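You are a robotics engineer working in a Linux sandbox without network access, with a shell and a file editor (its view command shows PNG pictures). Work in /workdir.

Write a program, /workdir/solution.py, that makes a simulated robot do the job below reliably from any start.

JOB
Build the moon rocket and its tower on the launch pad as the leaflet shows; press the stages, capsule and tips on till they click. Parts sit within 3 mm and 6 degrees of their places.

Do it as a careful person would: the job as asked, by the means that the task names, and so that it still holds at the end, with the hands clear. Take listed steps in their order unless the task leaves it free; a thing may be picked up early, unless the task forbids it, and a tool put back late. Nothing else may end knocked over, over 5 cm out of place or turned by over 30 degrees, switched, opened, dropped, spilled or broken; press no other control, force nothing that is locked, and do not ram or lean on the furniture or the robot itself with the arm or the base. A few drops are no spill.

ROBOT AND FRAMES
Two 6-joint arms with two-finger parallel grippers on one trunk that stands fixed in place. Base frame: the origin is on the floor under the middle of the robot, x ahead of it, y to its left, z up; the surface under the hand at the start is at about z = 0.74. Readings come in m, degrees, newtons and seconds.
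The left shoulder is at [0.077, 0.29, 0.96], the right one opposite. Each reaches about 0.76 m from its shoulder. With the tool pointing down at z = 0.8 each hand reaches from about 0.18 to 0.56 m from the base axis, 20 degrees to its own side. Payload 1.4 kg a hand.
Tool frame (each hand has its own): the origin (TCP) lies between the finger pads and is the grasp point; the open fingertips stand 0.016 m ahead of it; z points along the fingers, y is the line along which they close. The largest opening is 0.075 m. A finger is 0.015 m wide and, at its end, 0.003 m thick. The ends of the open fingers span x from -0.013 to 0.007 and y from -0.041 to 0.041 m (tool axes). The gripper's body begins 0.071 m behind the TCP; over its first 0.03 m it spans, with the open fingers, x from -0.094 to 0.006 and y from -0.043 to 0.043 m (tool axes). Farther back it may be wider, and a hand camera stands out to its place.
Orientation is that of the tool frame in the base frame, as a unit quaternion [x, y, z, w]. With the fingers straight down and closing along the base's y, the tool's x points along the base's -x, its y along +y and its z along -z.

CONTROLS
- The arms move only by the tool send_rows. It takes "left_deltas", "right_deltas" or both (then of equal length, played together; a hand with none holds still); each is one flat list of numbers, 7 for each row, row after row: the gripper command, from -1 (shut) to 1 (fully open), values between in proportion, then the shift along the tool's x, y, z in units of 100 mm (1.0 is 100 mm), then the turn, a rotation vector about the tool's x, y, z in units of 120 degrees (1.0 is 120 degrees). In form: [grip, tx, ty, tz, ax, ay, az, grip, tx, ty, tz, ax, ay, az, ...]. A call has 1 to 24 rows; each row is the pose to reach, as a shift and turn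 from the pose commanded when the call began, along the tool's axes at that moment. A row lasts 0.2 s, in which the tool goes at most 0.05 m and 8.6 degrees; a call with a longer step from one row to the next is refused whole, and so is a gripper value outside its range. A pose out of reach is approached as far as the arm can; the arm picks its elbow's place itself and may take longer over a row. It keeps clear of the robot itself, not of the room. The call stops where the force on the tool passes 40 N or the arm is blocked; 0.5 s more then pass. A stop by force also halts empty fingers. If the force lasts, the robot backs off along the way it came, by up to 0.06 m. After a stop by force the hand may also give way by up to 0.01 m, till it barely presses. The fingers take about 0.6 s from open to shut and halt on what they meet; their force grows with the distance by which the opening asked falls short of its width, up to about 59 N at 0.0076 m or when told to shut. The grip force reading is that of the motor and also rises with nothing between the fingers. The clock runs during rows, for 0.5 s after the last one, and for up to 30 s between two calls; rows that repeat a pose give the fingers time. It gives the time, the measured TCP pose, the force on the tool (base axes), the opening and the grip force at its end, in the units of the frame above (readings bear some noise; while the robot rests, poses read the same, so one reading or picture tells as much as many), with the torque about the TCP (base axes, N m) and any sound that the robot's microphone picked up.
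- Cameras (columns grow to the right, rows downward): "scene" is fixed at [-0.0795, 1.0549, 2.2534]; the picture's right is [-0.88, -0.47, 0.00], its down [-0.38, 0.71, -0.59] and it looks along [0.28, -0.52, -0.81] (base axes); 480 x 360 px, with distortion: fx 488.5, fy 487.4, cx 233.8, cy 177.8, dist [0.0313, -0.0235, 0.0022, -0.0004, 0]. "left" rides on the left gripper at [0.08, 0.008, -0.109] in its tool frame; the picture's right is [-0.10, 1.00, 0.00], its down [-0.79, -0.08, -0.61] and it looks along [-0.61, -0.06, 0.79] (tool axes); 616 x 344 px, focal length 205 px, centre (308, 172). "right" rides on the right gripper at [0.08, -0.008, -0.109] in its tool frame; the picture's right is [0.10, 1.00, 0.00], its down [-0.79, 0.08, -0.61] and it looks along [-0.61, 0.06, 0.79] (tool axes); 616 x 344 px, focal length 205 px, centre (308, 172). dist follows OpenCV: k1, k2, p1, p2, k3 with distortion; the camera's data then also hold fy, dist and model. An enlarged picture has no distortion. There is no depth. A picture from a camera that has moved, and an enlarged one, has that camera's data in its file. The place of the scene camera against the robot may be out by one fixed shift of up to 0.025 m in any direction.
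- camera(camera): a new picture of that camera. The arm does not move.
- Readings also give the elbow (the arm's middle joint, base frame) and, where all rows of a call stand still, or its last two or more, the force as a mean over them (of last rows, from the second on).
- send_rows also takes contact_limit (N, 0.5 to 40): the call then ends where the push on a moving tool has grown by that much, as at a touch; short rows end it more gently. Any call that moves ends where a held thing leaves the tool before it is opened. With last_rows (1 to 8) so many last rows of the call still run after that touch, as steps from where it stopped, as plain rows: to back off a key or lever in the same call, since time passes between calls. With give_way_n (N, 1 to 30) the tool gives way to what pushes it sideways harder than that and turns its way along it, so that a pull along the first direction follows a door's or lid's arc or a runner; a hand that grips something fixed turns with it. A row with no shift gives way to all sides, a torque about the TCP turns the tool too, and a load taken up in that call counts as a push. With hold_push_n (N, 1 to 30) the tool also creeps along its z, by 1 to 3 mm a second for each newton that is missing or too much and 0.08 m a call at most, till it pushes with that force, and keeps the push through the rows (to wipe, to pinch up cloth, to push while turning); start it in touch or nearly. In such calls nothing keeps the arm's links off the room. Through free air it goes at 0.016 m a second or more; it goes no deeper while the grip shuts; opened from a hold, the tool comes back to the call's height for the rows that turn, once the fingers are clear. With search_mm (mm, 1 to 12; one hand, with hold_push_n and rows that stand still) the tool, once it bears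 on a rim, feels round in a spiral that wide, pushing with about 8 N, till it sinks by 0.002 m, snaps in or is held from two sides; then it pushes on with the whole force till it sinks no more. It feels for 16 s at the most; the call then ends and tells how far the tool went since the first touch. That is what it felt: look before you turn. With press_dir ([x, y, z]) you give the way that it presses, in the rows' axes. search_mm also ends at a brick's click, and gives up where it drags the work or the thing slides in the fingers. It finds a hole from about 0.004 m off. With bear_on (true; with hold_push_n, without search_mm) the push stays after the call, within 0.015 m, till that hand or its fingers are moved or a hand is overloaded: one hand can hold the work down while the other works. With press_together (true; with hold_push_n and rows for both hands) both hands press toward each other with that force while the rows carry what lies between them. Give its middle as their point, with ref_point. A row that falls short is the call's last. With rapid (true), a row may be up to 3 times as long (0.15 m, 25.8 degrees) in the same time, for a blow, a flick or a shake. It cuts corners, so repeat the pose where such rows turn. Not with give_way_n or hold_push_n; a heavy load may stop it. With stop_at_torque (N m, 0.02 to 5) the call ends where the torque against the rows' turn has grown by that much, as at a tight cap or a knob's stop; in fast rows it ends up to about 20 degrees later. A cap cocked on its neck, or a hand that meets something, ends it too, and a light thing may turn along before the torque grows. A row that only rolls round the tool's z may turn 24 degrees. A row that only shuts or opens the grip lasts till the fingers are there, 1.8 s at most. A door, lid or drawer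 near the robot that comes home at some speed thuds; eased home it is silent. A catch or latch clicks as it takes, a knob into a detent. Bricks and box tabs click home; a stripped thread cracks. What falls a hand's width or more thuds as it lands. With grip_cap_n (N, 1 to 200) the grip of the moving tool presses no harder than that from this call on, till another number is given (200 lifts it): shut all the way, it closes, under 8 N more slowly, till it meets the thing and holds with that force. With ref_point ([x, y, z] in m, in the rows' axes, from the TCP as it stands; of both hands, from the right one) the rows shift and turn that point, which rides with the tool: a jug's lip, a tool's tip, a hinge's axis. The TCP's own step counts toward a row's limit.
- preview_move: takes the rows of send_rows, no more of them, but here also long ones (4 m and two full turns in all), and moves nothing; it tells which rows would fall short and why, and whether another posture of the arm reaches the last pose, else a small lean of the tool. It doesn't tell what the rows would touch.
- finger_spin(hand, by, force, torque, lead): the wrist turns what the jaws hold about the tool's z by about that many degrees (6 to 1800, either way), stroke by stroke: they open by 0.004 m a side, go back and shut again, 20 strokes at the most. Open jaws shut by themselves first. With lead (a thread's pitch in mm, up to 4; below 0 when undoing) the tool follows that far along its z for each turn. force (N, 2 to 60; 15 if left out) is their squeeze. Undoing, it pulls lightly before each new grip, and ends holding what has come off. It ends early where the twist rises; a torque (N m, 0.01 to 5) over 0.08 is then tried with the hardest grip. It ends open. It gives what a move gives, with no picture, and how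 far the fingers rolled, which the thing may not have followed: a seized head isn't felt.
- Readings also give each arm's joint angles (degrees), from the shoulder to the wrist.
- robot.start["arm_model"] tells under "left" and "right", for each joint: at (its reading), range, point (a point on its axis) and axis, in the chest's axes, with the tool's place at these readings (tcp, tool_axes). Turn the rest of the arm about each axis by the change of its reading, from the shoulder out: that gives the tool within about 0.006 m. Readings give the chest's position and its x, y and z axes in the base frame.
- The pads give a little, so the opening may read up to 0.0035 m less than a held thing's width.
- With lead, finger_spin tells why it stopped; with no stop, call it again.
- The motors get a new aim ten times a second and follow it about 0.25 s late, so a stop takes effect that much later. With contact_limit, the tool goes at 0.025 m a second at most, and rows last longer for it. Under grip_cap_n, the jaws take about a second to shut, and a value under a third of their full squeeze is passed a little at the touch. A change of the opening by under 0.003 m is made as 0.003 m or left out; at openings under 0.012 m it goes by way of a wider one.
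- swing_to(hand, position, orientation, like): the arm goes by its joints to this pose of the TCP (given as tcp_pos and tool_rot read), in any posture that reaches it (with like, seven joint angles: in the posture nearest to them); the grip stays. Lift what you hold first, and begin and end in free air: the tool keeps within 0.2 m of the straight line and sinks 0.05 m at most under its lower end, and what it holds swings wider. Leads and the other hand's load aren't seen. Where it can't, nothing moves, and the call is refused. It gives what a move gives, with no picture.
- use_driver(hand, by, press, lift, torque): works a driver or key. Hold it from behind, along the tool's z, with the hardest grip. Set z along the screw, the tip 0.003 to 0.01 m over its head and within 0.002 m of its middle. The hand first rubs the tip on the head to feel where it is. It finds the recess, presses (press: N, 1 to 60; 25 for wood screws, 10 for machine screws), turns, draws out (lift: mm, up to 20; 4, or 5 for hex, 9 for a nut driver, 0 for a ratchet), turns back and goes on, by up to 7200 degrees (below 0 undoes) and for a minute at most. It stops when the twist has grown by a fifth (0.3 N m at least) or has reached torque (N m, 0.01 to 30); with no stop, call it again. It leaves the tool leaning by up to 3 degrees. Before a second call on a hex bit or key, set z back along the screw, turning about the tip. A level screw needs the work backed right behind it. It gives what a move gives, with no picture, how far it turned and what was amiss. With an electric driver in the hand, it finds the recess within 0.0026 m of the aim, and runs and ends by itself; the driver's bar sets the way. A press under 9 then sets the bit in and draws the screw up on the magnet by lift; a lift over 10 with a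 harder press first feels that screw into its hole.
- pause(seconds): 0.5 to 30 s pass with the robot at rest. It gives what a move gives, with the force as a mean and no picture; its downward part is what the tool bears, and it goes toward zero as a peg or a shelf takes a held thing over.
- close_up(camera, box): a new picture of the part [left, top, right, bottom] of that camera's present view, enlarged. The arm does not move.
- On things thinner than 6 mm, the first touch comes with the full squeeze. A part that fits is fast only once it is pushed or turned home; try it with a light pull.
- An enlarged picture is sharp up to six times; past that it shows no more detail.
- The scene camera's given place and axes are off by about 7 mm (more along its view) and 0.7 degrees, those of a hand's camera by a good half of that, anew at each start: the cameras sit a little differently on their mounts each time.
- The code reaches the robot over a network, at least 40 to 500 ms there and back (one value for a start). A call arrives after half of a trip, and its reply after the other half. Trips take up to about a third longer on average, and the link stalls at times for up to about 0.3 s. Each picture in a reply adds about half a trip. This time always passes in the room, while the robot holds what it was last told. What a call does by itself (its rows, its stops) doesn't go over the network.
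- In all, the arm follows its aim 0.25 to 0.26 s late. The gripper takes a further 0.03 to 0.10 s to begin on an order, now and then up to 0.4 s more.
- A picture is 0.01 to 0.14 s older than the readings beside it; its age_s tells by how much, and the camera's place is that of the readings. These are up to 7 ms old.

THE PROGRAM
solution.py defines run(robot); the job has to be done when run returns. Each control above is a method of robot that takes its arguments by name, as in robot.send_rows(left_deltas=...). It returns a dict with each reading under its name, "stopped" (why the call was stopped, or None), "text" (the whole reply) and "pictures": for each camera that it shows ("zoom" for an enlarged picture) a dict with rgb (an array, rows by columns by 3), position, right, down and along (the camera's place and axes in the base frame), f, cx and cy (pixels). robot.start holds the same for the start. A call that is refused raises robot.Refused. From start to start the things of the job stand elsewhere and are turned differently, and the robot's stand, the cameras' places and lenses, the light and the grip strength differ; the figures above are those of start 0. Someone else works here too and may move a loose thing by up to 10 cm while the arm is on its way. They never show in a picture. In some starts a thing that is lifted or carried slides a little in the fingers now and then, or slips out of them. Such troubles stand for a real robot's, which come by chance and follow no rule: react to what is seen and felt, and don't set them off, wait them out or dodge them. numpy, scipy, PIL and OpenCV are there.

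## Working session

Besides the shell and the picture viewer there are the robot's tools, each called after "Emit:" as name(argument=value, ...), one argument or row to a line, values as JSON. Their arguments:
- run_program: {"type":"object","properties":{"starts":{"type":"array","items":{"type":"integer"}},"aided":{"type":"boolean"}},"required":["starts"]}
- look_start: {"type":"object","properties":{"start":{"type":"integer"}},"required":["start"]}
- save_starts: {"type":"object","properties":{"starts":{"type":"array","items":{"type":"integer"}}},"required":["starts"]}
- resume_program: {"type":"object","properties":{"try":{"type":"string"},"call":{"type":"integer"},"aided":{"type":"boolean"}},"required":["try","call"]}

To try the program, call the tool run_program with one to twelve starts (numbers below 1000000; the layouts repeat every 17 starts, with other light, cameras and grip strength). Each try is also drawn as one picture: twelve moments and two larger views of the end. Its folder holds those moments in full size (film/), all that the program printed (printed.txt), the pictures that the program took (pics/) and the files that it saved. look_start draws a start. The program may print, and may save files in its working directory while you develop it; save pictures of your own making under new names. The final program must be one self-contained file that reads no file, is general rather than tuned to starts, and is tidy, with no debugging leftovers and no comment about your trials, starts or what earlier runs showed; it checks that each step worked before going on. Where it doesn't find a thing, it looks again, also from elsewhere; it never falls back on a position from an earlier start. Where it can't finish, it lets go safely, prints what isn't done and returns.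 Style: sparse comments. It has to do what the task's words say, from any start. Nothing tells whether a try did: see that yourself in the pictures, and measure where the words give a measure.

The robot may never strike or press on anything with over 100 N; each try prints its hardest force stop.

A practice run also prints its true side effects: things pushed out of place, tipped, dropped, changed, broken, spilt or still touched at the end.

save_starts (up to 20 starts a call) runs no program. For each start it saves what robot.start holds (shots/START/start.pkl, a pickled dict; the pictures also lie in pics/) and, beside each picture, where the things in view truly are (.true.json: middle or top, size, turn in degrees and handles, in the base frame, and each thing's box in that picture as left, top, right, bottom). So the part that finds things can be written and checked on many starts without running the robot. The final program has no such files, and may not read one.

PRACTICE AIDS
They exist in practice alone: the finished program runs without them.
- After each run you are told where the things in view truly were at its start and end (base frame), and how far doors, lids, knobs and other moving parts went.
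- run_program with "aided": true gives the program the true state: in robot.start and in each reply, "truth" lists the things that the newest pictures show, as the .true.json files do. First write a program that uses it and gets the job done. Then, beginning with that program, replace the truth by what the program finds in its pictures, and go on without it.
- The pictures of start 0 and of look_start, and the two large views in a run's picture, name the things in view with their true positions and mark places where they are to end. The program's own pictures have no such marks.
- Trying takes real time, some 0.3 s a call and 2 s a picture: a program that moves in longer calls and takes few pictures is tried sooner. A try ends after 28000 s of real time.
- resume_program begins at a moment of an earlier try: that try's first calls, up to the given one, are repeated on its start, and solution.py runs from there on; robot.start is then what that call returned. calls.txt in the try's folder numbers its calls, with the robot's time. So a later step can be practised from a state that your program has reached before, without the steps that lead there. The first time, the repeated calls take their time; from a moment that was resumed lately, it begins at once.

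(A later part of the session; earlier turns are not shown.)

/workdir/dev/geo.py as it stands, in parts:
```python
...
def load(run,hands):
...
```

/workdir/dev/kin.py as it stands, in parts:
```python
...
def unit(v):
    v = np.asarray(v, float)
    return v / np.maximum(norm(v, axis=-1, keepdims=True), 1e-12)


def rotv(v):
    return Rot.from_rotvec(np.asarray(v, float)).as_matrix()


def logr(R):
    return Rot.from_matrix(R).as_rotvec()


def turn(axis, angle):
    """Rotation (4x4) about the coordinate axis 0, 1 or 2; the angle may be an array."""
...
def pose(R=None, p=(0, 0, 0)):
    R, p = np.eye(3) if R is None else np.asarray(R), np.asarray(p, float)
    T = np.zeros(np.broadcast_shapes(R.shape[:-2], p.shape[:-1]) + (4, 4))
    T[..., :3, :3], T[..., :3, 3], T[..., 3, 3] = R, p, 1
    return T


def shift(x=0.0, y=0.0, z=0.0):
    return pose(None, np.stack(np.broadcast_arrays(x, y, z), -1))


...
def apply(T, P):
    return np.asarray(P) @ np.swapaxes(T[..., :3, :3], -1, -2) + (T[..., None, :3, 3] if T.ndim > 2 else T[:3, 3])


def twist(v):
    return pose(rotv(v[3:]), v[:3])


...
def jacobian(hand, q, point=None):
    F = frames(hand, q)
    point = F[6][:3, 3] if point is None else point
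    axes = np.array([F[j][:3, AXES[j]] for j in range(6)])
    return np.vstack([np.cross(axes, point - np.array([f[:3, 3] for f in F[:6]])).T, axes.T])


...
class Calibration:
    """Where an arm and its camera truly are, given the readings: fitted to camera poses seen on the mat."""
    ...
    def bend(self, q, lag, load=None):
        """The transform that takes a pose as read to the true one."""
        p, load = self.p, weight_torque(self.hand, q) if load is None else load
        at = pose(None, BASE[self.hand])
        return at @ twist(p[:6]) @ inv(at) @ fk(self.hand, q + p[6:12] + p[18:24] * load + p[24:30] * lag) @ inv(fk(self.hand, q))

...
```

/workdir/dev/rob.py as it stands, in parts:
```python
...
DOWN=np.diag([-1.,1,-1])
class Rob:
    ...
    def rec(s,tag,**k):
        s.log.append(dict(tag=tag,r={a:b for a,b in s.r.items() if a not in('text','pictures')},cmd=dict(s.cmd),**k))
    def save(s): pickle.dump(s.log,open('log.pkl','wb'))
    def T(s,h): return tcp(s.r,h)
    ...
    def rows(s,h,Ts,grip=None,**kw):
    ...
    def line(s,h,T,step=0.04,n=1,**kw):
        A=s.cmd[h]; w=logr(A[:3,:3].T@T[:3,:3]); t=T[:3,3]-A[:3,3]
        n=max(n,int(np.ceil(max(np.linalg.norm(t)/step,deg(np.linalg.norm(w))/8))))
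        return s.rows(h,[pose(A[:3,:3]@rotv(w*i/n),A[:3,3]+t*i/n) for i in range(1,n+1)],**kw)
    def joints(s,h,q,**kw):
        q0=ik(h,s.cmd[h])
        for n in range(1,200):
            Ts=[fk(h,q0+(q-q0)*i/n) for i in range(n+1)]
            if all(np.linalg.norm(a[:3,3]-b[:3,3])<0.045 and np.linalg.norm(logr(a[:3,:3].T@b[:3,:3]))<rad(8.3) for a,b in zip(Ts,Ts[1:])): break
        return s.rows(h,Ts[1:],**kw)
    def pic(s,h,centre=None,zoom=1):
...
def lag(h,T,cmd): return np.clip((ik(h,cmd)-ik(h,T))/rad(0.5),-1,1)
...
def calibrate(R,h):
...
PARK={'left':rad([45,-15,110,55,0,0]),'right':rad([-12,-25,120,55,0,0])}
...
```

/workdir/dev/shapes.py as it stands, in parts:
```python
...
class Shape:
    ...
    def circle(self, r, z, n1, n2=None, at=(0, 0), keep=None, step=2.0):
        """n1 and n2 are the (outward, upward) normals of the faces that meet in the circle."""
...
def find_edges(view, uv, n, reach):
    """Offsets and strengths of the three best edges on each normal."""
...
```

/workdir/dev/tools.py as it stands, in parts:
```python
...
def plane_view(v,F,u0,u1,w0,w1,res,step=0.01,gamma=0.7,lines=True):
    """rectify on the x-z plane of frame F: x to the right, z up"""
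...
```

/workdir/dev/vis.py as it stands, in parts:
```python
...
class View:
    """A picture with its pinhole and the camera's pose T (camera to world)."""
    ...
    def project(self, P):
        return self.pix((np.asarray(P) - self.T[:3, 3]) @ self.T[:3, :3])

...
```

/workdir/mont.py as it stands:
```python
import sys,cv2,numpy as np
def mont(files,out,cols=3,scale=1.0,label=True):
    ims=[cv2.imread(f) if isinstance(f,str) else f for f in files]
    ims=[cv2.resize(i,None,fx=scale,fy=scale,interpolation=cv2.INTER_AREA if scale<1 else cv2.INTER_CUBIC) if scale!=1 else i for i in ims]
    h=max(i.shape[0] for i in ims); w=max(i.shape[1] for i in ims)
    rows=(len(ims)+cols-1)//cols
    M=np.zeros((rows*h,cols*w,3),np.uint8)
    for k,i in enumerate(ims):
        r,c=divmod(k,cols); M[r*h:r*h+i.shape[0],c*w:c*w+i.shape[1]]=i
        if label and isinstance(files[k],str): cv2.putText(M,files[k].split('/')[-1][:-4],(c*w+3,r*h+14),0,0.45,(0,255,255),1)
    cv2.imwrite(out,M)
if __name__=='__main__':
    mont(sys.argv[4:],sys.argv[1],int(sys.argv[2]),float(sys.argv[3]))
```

View /workdir/pics/a.png

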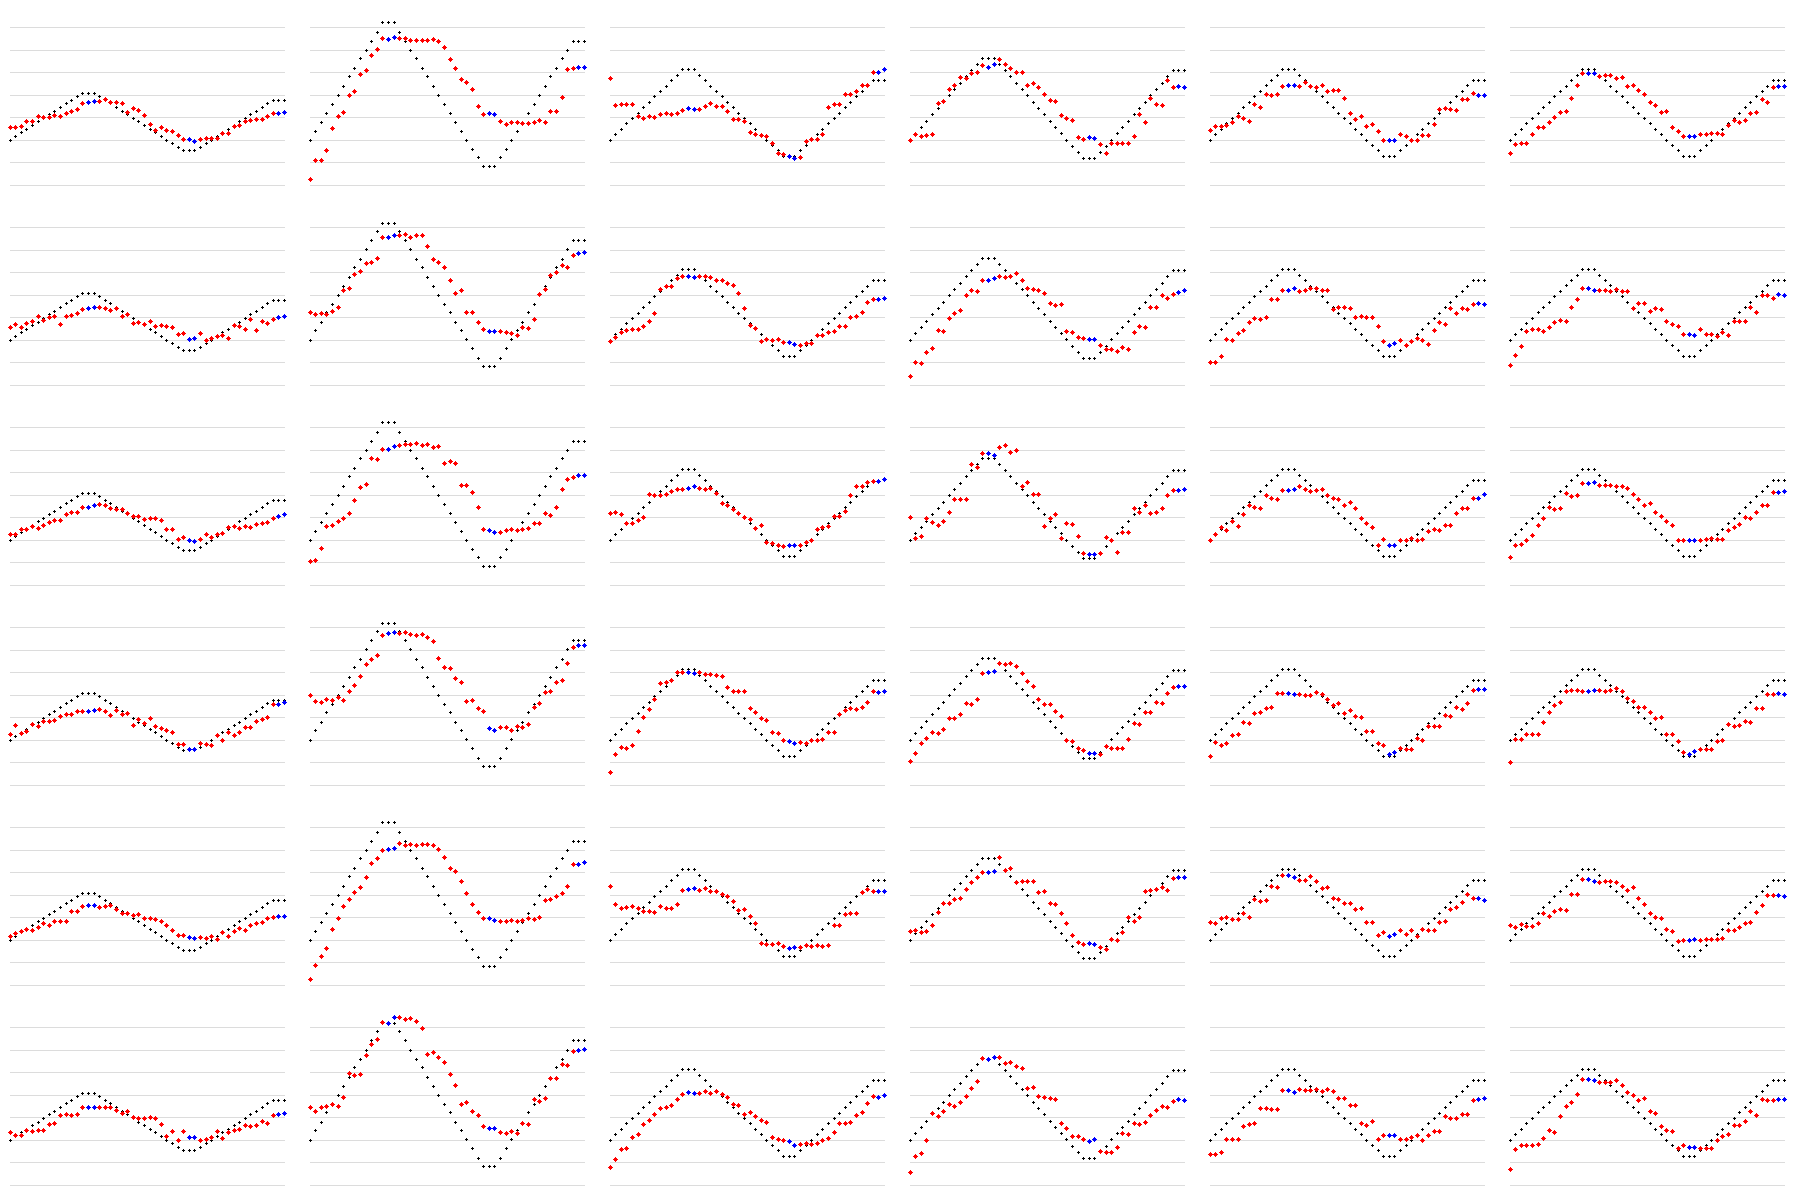

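View /workdir/pics/b.png

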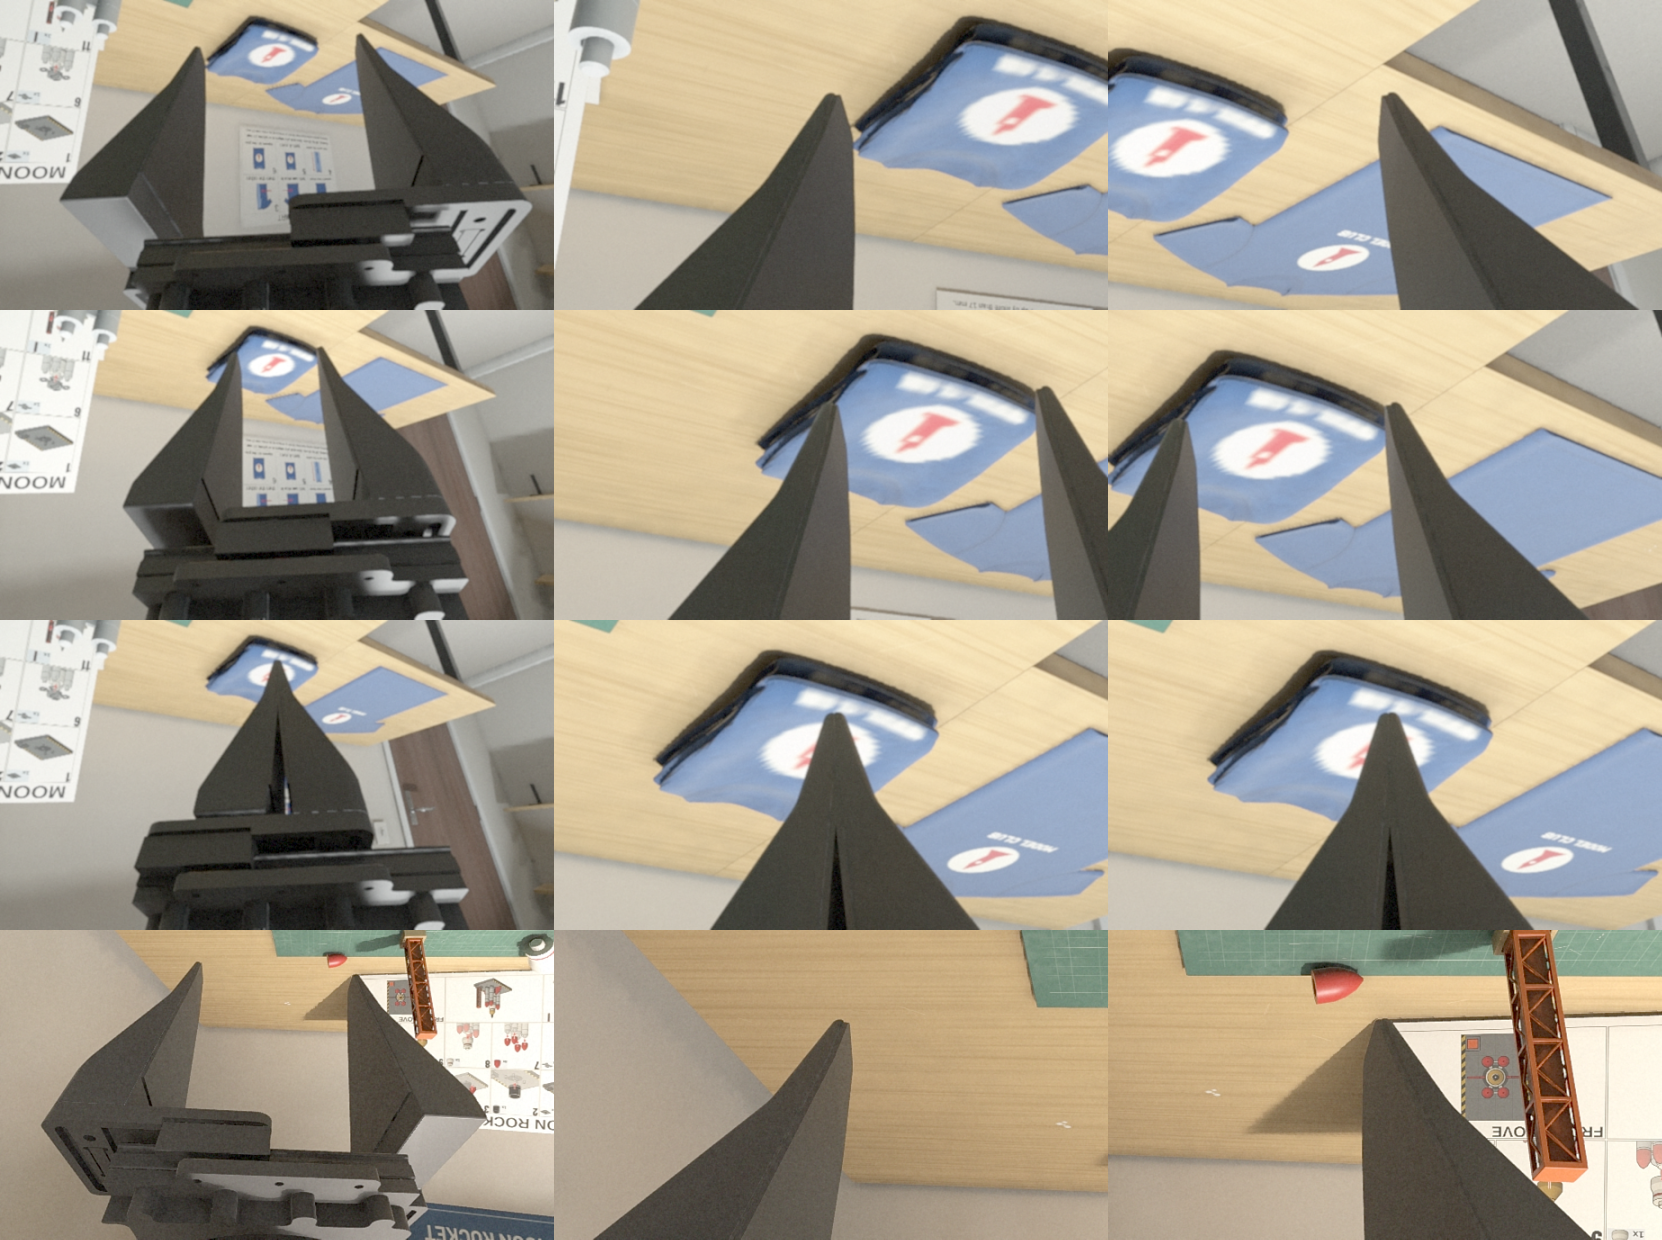

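```bash
cd /workdir/dev; cat > t4.py <<'E'
from tools import *
from rob import *
for s in (1,4,9):
    L=[x for x in pickle.load(open(f'../runs/010_start{s}/log.pkl','rb')) if x['tag'] in 'sp']
    h='left'; A=[];B=[]
    for x in L:
        q=ik(h,tcp(x['r'],h)); A.append(ik(h,x['cmd'][h])-q)
        B.append(jacobian(h,q).T@np.r_[x['r']['left_contact_force'],x['r']['left_ft_torque']])
    A,B=np.array(A),np.array(B)
    for sl in(slice(0,50),slice(50,100)):
      fit=[np.polyfit(A[sl,j],B[sl,j],1) for j in range(6)]
      print(s,np.array([f[0] for f in fit]),np.array([f[1] for f in fit]),np.array([np.std(B[sl,j]-np.polyval(fit[j],A[sl,j])) for j in range(6)]))
print(np.array([[*x['r']['left_contact_force'],*x['r'].get('left_mean force',[0,0,0])] for x in L[10:20]]))
E
python t4.py
cat > t5.py <<'E'
from fitdims import *
from rob import *
XN={}
V=[]
for s in (1,4,9):
  L=pickle.load(open(f'../runs/010_start{s}/log.pkl','rb'))
  for x in L:
    if x['tag']=='fing':
        h=x['h']; T=tcp(x['r'],h); vs=[View(p) for p in x['pics']]
        for v in vs: v.T=inv(T)@v.T
        V.append((s,h,x['r'][h+'_width'],vs)); XN.setdefault(h,[]).append(gap(np.eye(4),vs[0].T))
for h in XN: print(h,np.mean(XN[h],0).round(5).tolist(),np.std(XN[h],0)*1000)
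print([v[2] for v in V])
pickle.dump(V,open('fing.pkl','wb'))
ims=[]
for s,h,w,vs in V:
    if w<0.01: ims.append(plane_view(vs[0],shift(0.006)@turn(2,np.pi/2),-0.03,0.03,-0.075,0.025,0.0002,gamma=0.6))
mont(ims,'../pics/a.png',6)
E
python t5.py
```

```text
1 [-18.49 -11.97  -2.54  -6.12   3.07  -4.42] [-0.01 -0.02  0.01  0.    0.   -0.01] [0.26 0.4  0.57 0.38 0.08 0.03]
1 [  3.56 -15.01 -19.71 -10.47  -3.08   0.05] [-0.05 -0.05  0.    0.02  0.03 -0.  ] [0.14 0.19 0.43 0.25 0.07 0.05]
4 [  0.94 -12.43 -20.94  -4.88  -0.31  -2.65] [-0.01  0.02  0.08  0.06  0.01 -0.01] [0.26 0.25 0.43 0.32 0.09 0.03]
4 [-11.11 -14.6  -19.72  -4.47   5.7   -0.35] [-0.02 -0.07 -0.02  0.01 -0.   -0.01] [0.18 0.17 0.29 0.18 0.09 0.04]
9 [-17.96  -6.39 -16.54   7.43   2.83  -2.68] [ 0.    0.04  0.03  0.    0.01 -0.  ] [0.25 0.29 0.43 0.32 0.08 0.03]
9 [-11.17 -15.47 -22.82  -7.69   2.83  -1.09] [ 0.03 -0.07  0.09  0.02 -0.02 -0.  ] [0.18 0.22 0.36 0.2  0.1  0.04]
[[ 0.7   0.2   0.6   0.    0.    0.  ]
 [-0.2   0.2   0.3   0.    0.    0.  ]
 [ 1.   -1.1  -0.6   0.    0.    0.  ]
 [ 0.6  -0.5   1.8   0.    0.    0.  ]
 [-0.6  -0.8   0.6   0.09 -0.4   0.31]
 [-0.4  -0.5   0.    0.   -0.37  0.52]
 [-1.6   1.   -0.7   0.    0.    0.  ]
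 [-0.8  -0.2  -0.4   0.    0.    0.  ]
 [-2.    0.5  -1.    0.    0.    0.  ]
 [ 0.7  -1.4  -0.4   0.    0.    0.  ]]
left [0.07961, 0.00873, -0.11015, -0.49625, -0.54758, 1.60199] [0.44 0.06 0.19 0.52 1.78 0.32]
right [0.08015, -0.00744, -0.10958, -0.5335, -0.48356, 1.41457] [0.22 0.36 0.1  1.17 0.74 0.28]
[0.075, 0.0381, 0.0, 0.075, 0.0381, 0.0, 0.075, 0.0379, 0.0, 0.075, 0.0379, 0.0, 0.075, 0.0381, 0.0, 0.075, 0.0381, 0.0]
```

View /workdir/pics/a.png

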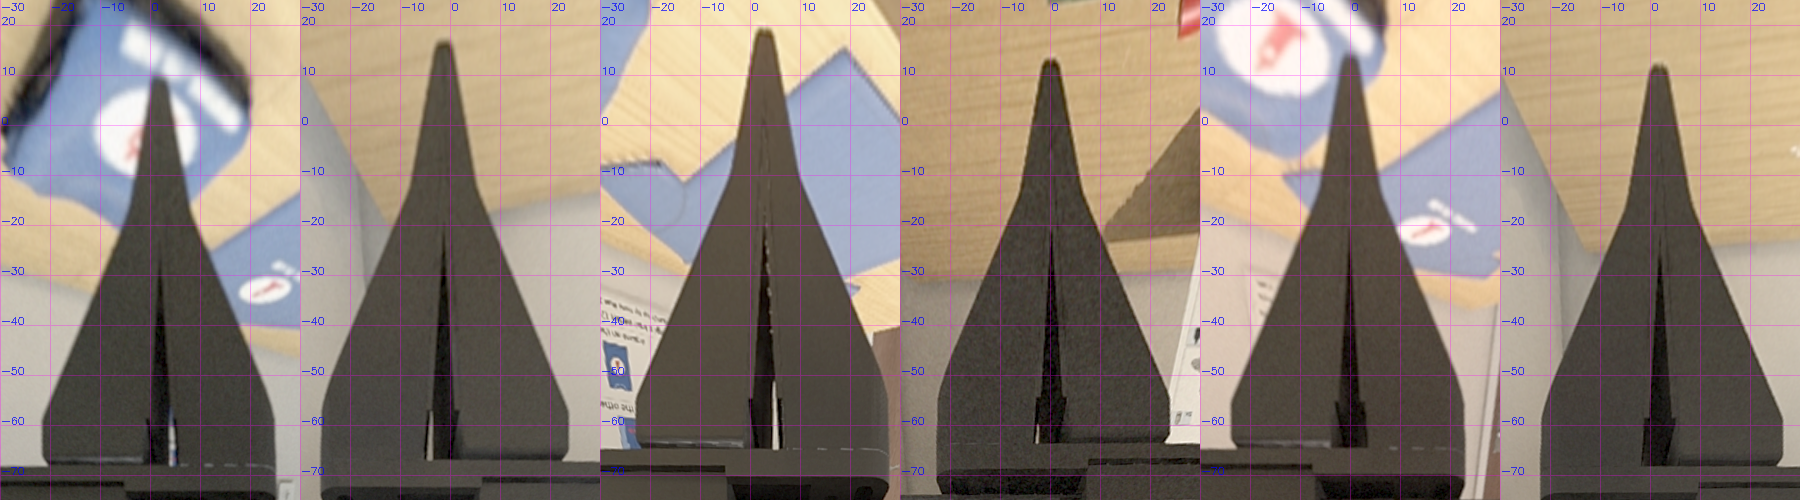

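```bash
cd /workdir/dev; cat > t5.py <<'E'
from fitdims import *
from scipy.optimize import least_squares
V=pickle.load(open('fing.pkl','rb'))
def curves(d,w):
    out=[]
    for s in(-1,1):
        outer=[(d['x0'],d['t0'],16),(6,d['t1'],d['z1']),(d['x2'],d['t2'],-55)]
        inner=[(d['x0'],0,16),(d['a0'],0,d['c0']),(d['a1'],0,0),(d['a2'],d['y2'],-20),(d['a3'],d['y3'],-35)]
        tip=[(d['x0'],0,16),(d['x0'],d['t0'],16)]
        for k,c in enumerate((outer,inner,tip)):
            if k==1 and w<0.02: continue
            c=np.array(c,float)*MM; c[:,1]=s*(c[:,1]+w/2)
            for a,b,n in zip(c,c[1:],((14,14),(5,8,8,5),(2,))[k]):
                t=(np.arange(n)[:,None]+0.5)/n; out.append(np.c_[a+(b-a)*t,np.tile(unit(b-a),(n,1))])
    return np.vstack(out)
d=dict(x0=5.5,t0=1.7,t1=6.3,z1=-14,x2=6,t2=24.5,a0=-8,c0=15,a1=-23,a2=-42,y2=0,a3=-61,y3=1)
keys=list(d); p0=np.array([d[k] for k in keys]); G=sorted({v[:2] for v in V}); X=np.zeros((len(G),6)); p=p0.copy()
def proj(p,X):
    dd=dict(zip(keys,p)); o=[]
    for s,h,w,vs in V:
        c=curves(dd,w); T=twist(X[G.index((s,h))])
        for v in vs: o.append(v.project(apply(T,c[:,:3])))
    return o
for it,reach in enumerate((6,5,4,3,2,1.5,1,0.7,0.5,0.4,0.3,0.3)):
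    dd=dict(zip(keys,p)); tg=[]
    for s,h,w,vs in V:
        c=curves(dd,w); T=twist(X[G.index((s,h))])
        for v in vs:
            uv=v.project(apply(T,c[:,:3])); n=unit(v.project(apply(T,c[:,:3]+1e-4*c[:,3:]))-uv)[:,::-1]*(1,-1)
            px=max(2,reach*v.f/130); o,pw=find_edges(v,uv,n,px); ok=(uv>3).all(1)&(uv<(612,340)).all(1)
            k=np.argmax(pw*np.exp(-0.5*(o/px)**2),1); i=np.arange(len(k))
            tg.append(np.c_[uv+n*o[i,k][:,None],n,pw[i,k]*ok/px*3])
    tg=np.vstack(tg)
    def res(x):
        uv=np.vstack(proj(x[:len(p)],x[len(p):].reshape(-1,6)*1e-3))
        return np.r_[((uv-tg[:,:2])*tg[:,2:4]).sum(1)*tg[:,4]*0.5,(x[:len(p)]-p0)/(0.3 if it<4 else 2),(x[len(p):].reshape(-1,6)/[4,4,4,8,8,8]).ravel()]
    x=np.r_[p,X.ravel()*1e3]; r=res(x); J=np.array([(res(x+1e-3*e)-r)/1e-3 for e in np.eye(len(x))]).T; st=np.zeros(len(x))
    for _ in range(5):
        w=1/(1+((r+J@st)/0.4)**2); w[len(tg):]=1; st=-np.linalg.solve((J.T*w)@J,J.T@(w*r))
    x=x+st; p=x[:len(p)]; X=x[len(p):].reshape(-1,6)*1e-3
print(dict(zip(keys,p.round(2).tolist()))); print(np.c_[X[:,:3]*1000,deg(X[:,3:])]); print(np.median(np.abs(res(x))))
o=proj(p,X); ims=[]
for k,v in enumerate([v for g in V for v in g[3]]):
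    im=np.ascontiguousarray((255*(v.rgb[:,:,::-1]/255.)**0.6).astype(np.uint8))
    for q in o[k]: cv2.circle(im,(int(q[0]*16),int(q[1]*16)),16,(255,0,255),-1,cv2.LINE_AA,4)
    ims.append(im)
mont([ims[i] for i in (9,10,11,18,19,23)],'../pics/a.png',3)
E
python t5.py
```

```text
{'x0': 5.03, 't0': 1.68, 't1': 6.33, 'z1': -12.3, 'x2': 6.13, 't2': 24.03, 'a0': -6.8, 'c0': 18.28, 'a1': -22.18, 'a2': -40.92, 'y2': 1.57, 'a3': -58.89, 'y3': 3.3}
[[ 1.89  1.81 -7.39  0.56 -0.03  0.85]
 [ 6.06 -1.76 -7.99 -0.45  0.38 -0.12]
 [ 7.08  3.28 -7.26  0.16 -0.14  0.56]
 [ 0.68  0.13 -2.07 -0.03 -0.26 -0.6 ]
 [ 2.01  0.01 -3.69  0.16  0.24  0.3 ]
 [ 3.74  1.39 -8.31 -0.17 -0.21 -0.26]]
0.12304552158474118
```

View /workdir/pics/a.png

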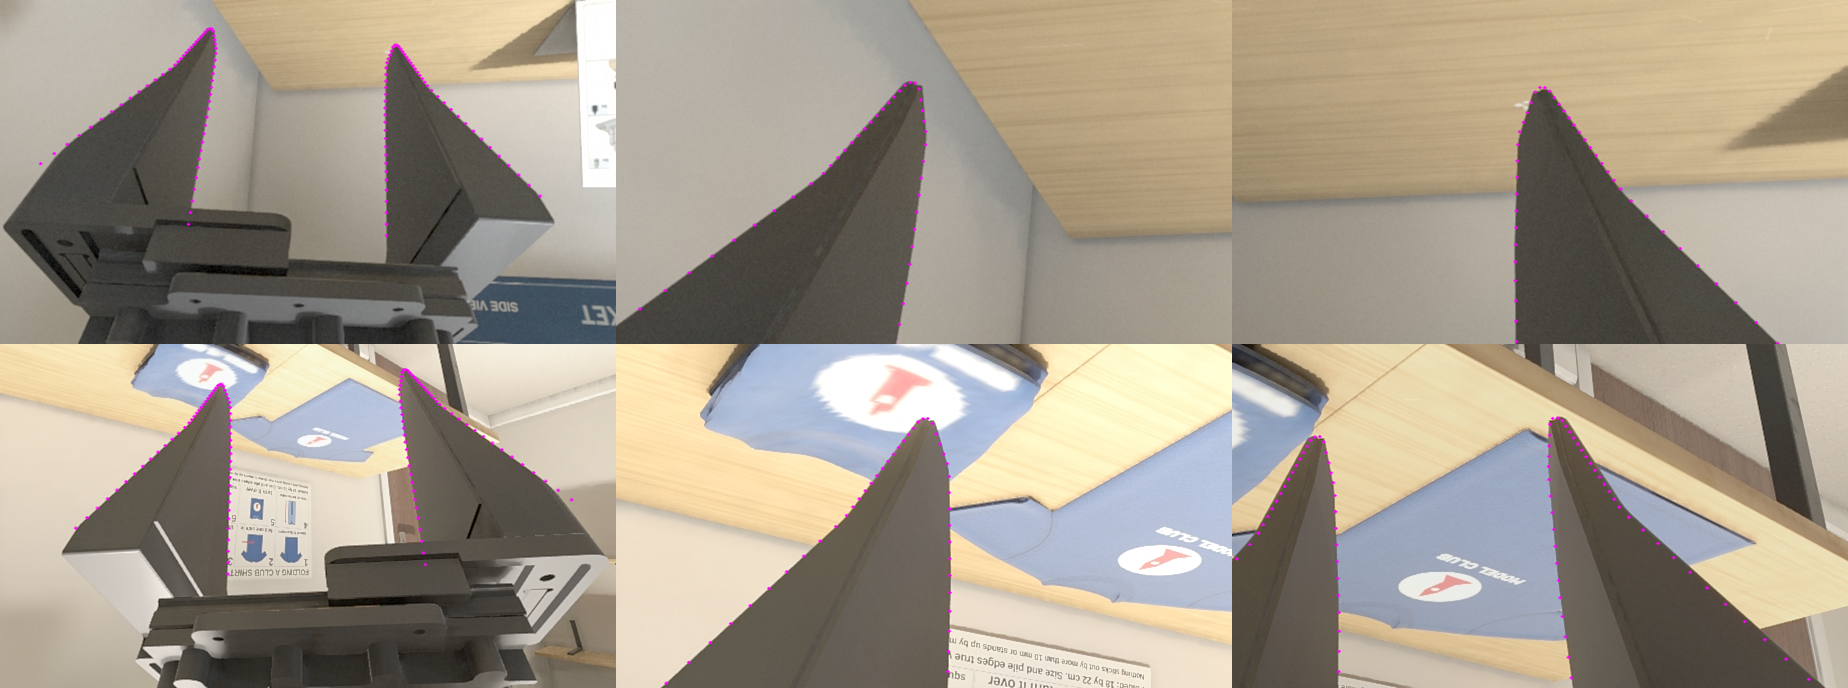

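```bash
cd /workdir/dev; python - <<'E'
from tools import *
from rob import *
G=pickle.load(open('grid006.pkl','rb')); print(type(G),len(G)); g=G[0] if isinstance(G,list) else list(G.items())[0]; print(type(g)); print(g.keys() if isinstance(g,dict) else [type(a) for a in g])
L=pickle.load(open('../runs/009_start9/log.pkl','rb'))
for h,c in L[-1]['cal'].items():
    X=pose(rotv([-0.49625, -0.54758, 1.60199] if h=='left' else [-0.5335, -0.48356, 1.41457]))
    print(h,-X[:3,:3]@c.p[12:15]*1000,np.sqrt(np.diag(c.cov))[12:15]*1000,deg(c.p[6:12]))
print(str(g)[:1500])
E
```

```text
<class 'dict'> 3
<class 'tuple'>
[<class 'int'>, <class 'list'>]
left [ 0.63 -1.55  0.99] [1.29 0.89 0.63] [-0.    0.23  0.41 -1.87  1.56  0.72]
right [ 2.78  3.31 -2.7 ] [1.98 2.05 1.75] [-0.   -0.25  0.02  0.61  0.46 -1.93]
(9, [{'h': 'left', 'C': array([[-0.6 ,  0.09,  0.8 ,  0.24],
       [ 0.65,  0.63,  0.42,  0.37],
       [-0.47,  0.77, -0.44,  1.04],
       [ 0.  ,  0.  ,  0.  ,  1.  ]]), 'T': array([[-0.55,  0.08,  0.83,  0.24],
       [ 0.68,  0.62,  0.39,  0.37],
       [-0.48,  0.78, -0.39,  1.03],
       [ 0.  ,  0.  ,  0.  ,  1.  ]]), 'i': {'share': np.float64(0.9466374572343571), 'n': 5435, 'phase': array([4, 0]), 'contrast': array([5.35, 1.17], dtype=float32), 'sd': array([0., 0., 0., 0., 0., 0.]), 'rms': np.float64(0.3186124233543365)}, 'tcp': array([[-0.5 , -0.65,  0.58,  0.35],
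       [-0.82,  0.57, -0.06,  0.43],
       [-0.3 , -0.5 , -0.81,  0.97],
       [ 0.  ,  0.  ,  0.  ,  1.  ]]), 'cmd': array([[-0.49, -0.65,  0.59,  0.35],
       [-0.82,  0.57, -0.05,  0.43],
       [-0.3 , -0.51, -0.81,  0.97],
       [ 0.  ,  0.  ,  0.  ,  1.  ]]), 'j': [-38.3, -5.6, 0.0, 117.5, 41.0, 66.3, 21.3]}, {'h': 'left', 'C': array([[ 0.53,  0.55,  0.65,  0.23],
       [ 0.79, -0.04, -0.61,  0.08],
       [-0.31,  0.83, -0.45,  1.11],
       [ 0.  ,  0.  ,  0.  ,  1.  ]]), 'T': array([[ 0.57,  0.52,  0.63,  0.24],
       [ 0.76, -0.04, -0.65,  0.08],
       [-0.31,  0.85, -0.42,  1.11],
       [ 0.  ,  0.  ,  0.  ,  1.  ]]), 'i': {'share': np.float64(0.971982779215715), 'n': 6078, 'phase': array([0, 0]), 'contrast': array([6.88, 1.01], dtype=float32), 'sd': array([0., 0., 0., 0., 0., 0.]), 'rms': np.float64(0.2932281623318315)}, 'tcp': array([[-0.88,  0.45,  0.18,  0.32],
       [ 0.33,  0.83,
```

```bash
cd /workdir/dev; python - <<'E'
from tools import *
from rob import *
G=pickle.load(open('grid006.pkl','rb'))
for s in (1,4,9):
  for h in BASE:
    c=Calibration(h); n=0
    for x in G[s]:
        if x['h']!=h or x['T'] is None or x['i']['share']<0.8: continue
        T=x['T'].copy(); T[0,3]-=0.01*x['i']['phase'][0]
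        c.add(ik(h,x['tcp']),lag(h,x['tcp'],x['cmd']),x['C'],T,0.05); n+=1; X=inv(x['tcp'])@x['C']
    if n:
        D=inv(X@twist(c.p[12:18])@inv(X))
        print(s,h,n,D[:3,3]*1000,deg(logr(D[:3,:3])),np.sqrt(np.diag(c.cov))[12:15]*1000,deg(c.p[6:12]),c.p[:3]*1000)
E
```

```text
1 left 30 [-0.15 -0.1  -3.06] [ 0.36 -0.04 -0.52] [1.18 0.16 0.19] [-0.    0.19 -0.5   2.86 -0.65  3.88] [ 9.44 -4.53 -5.81]
1 right 28 [ 4.   -2.67 -5.45] [-0.11  0.31 -0.17] [1.23 0.2  0.22] [-0.   -0.26 -0.34  1.19 -1.05  1.7 ] [ 2.42 -2.49 -2.89]
4 left 28 [ 4.95  2.1  -3.08] [ 0.   -0.04 -0.11] [1.13 0.16 0.2 ] [ 0.    0.69  0.25  1.    1.65 -0.96] [ 1.42  1.73 -2.82]
4 right 25 [-1.86  0.18  1.15] [ 0.11 -0.2  -0.56] [1.1  0.2  0.28] [ 0.    0.19 -0.34  3.13  2.68 -1.86] [ 3.09  4.72 -5.01]
9 left 28 [ 0.59 -1.25  0.35] [-0.1   0.43 -0.02] [1.11 0.16 0.19] [-0.    0.38 -0.43 -1.8   0.91  0.82] [ 5.24  1.9  -1.77]
9 right 27 [ 1.42  1.17 -5.76] [ 0.14 -0.22  0.53] [1.18 0.19 0.22] [-0.   -0.27 -0.19  0.86  0.53 -1.63] [-3.01  4.1  -1.47]
```

```bash
cd /workdir/dev; python - <<'E'
s=open('t5.py').read()
s=s.replace("    out=[]\n    for s in(-1,1):","    out=[]; w=w+MM*(d['wo'] if w>0.06 else d['wh'] if w>0.02 else 0)\n    for s in(-1,1):")
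s=s.replace("y3=1)","y3=1,wo=2,wh=1)").replace("X=np.zeros((len(G),6))","X0=np.array([[-0.15,-0.1,-3.06,0.36,-0.04,-0.52],[4,-2.67,-5.45,-0.11,0.31,-0.17],[4.95,2.1,-3.08,0,-0.04,-0.11],[-1.86,0.18,1.15,0.11,-0.2,-0.56],[0.59,-1.25,0.35,-0.1,0.43,-0.02],[1.42,1.17,-5.76,0.14,-0.22,0.53]])*([1]*3+[17.45]*3); X=X0*1e-3")
s=s.replace("(x[len(p):].reshape(-1,6)/[4,4,4,8,8,8])","((x[len(p):].reshape(-1,6)-X0)/[0.5,0.5,0.3,3,3,10])").replace("(6,5,4,3,2,1.5,1,0.7,0.5,0.4,0.3,0.3)","(3,3,2,2,2,1.5,1.5,1,1,0.7,0.5,0.4,0.3,0.3)").replace("(0.3 if it<4 else 2)","(1 if it<2 else 2)")
s=s.replace("print(np.c_[X[:,:3]*1000,deg(X[:,3:])])","print(np.c_[X[:,:3]*1000-X0[:,:3],deg(X[:,3:]-X0[:,3:]/1000)])").replace("(9,10,11,18,19,23)","(9,10,7,18,21,23)")
open('t5.py','w').write(s)
E
python t5.py
```

```text
{'x0': 5.36, 't0': 1.72, 't1': 6.5, 'z1': -12.51, 'x2': 5.88, 't2': 24.32, 'a0': -7.59, 'c0': 20.27, 'a1': -24.08, 'a2': -36.68, 'y2': 0.29, 'a3': -59.24, 'y3': 3.05, 'wo': 2.65, 'wh': 2.15}
[[-0.58  1.71 -0.63  0.06  0.06  1.3 ]
 [-0.27  1.11  0.54 -0.08  0.02  0.25]
 [-0.23  1.01 -0.52  0.08 -0.04  0.63]
 [ 0.11  0.18  0.21 -0.08  0.   -0.02]
 [-1.06  1.03 -0.37  0.07 -0.05  0.23]
 [ 0.13  0.42  0.46 -0.09  0.04 -0.66]]
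0.13734925055007924
```

View /workdir/pics/a.png

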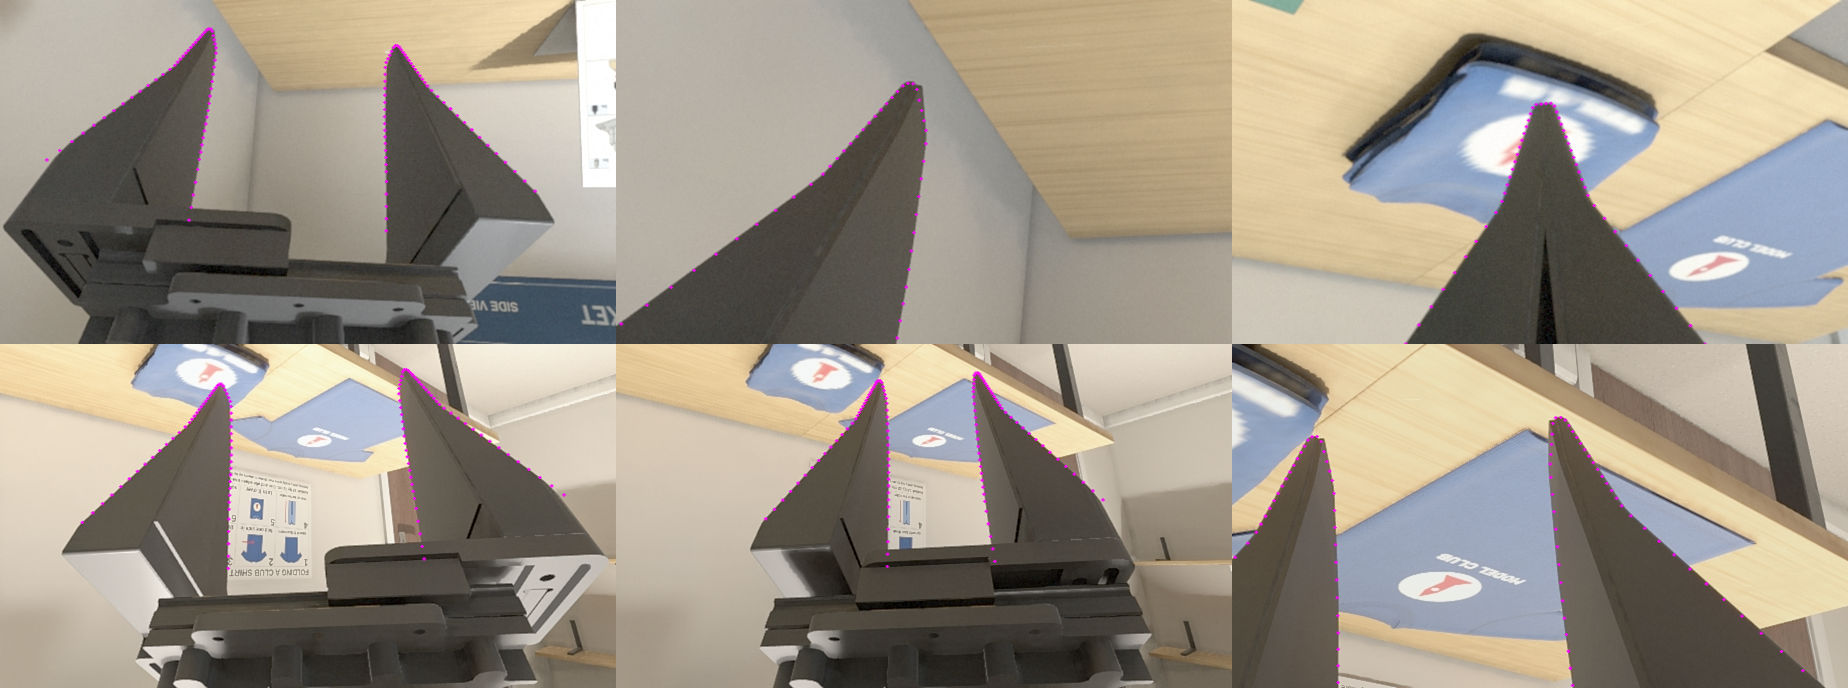

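```bash
cd /workdir; cat > solution.py <<'E'
import sys
sys.path.insert(0,'/workdir/dev')
from rob import *
def run(robot):
    R=Rob(robot)
    R.joints('left',PARK['left'])
    h='right'; cal=calibrate(R,h); R.rec('cal',cal=cal)
    R.rows(h,[R.cmd[h]]*2,grip=-1)
    def goal(T):
        q=ik(h,T)
        for _ in range(3): q=ik(h,inv(cal.bend(q,np.zeros(6)))@T)
        return q
    def snap(tag,**k): R.rec(tag,pics=[R.pic(h,[308,75],2.2)],**k)
    T=pose(DOWN,[0.37,-0.16,0.86])@turn(2,rad(-60)); R.joints(h,goal(shift(z=0.1)@T)); R.joints(h,goal(T))
    q=ik(h,R.cmd[h]); amp=rad([0.13,0.25,0.16,0.2,0.2,0.2])
    for n,sg in ((7,1),(10,-1),(10,1)):
        for i in range(n):
            q=q+amp*sg; R.rows(h,[fk(h,q)]); snap('s')
    for tilt,yaw in ((0,-60),(30,70)):
        T=shift(0.37,-0.16,0.748+0.02)@turn(2,rad(25))@turn(1,-rad(tilt))@pose(DOWN)@turn(2,rad(yaw))
        R.joints(h,goal(shift(z=0.06)@T)); R.line(h,fk(h,goal(T)),0.01); C=R.cmd[h]; snap('f',d=0,tilt=tilt)
        for d in np.arange(0.004,0.06,0.005):
            R.rows(h,[shift(z=-d)@C]*4); snap('f',d=d,tilt=tilt)
            if R.r['stopped'] or norm(R.r[h+'_mean force'] if h+'_mean force' in R.r else R.r[h+'_contact_force'])>28: break
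        R.line(h,shift(z=0.05)@C,0.01)
    R.save()
E
```

```text
(no output)
```

Emit:
run_program(
  starts=[1],
)

```text
start 1: the program ran to its end; ended at 98 s after 113 calls; force stops 0; side effects: none; picture: runs/011_start1/film.png
truly, at the start (base frame, m): launch pad middle [0.422, 0.15, 0.764], turned -90.0 degrees; tail unit middle [0.308, 0.283, 0.772], turned -93.0 degrees; tail fin middle [0.322, 0.41, 0.775], turned -90.0 degrees; short booster pair middle [0.399, 0.34, 0.816], turned 21.0 degrees; tail fin middle [0.322, 0.485, 0.775], turned -90.0 degrees; short booster pair middle [0.494, 0.415, 0.816], turned -11.0 degrees; booster yoke middle [0.275, 0.059, 0.755], turned 142.0 degrees; launch tower middle [0.512, -0.025, 0.833], turned -90.0 degrees; first stage middle [0.404, 0.459, 0.77], turned -170.0 degrees; red booster tip middle [0.535, 0.029, 0.759], turned -7.0 degrees; red booster tip middle [0.462, -0.108, 0.759], turned 142.0 degrees; red booster tip middle [0.528, 0.127, 0.759], turned -120.0 degrees; red booster tip middle [0.275, -0.105, 0.759], turned 153.0 degrees; second stage middle [0.511, -0.233, 0.768], turned -35.0 degrees; crew capsule middle [0.262, 0.166, 0.765], turned -108.0 degrees; nose spike middle [0.324, -0.085, 0.755], turned -27.0 degrees
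truly, at the end (base frame, m): launch pad middle [0.422, 0.15, 0.764], turned -90.0 degrees; tail unit middle [0.308, 0.283, 0.772], turned -93.0 degrees; tail fin middle [0.322, 0.41, 0.775], turned -90.0 degrees; short booster pair middle [0.399, 0.34, 0.816], turned 21.0 degrees; tail fin middle [0.322, 0.485, 0.775], turned -90.0 degrees; short booster pair middle [0.494, 0.415, 0.816], turned -11.0 degrees; booster yoke middle [0.275, 0.059, 0.755], turned 142.0 degrees; launch tower middle [0.512, -0.025, 0.833], turned -90.0 degrees; first stage middle [0.404, 0.459, 0.77], turned -170.0 degrees; red booster tip middle [0.535, 0.029, 0.759], turned -6.0 degrees; red booster tip middle [0.462, -0.108, 0.759], turned 142.0 degrees; red booster tip middle [0.528, 0.127, 0.759], turned -120.0 degrees; red booster tip middle [0.275, -0.105, 0.759], turned 153.0 degrees; second stage middle [0.511, -0.233, 0.768], turned -35.0 degrees; crew capsule middle [0.262, 0.166, 0.765], turned -108.0 degrees; nose spike middle [0.324, -0.085, 0.755], turned -27.0 degrees
right 4 calibrated
```

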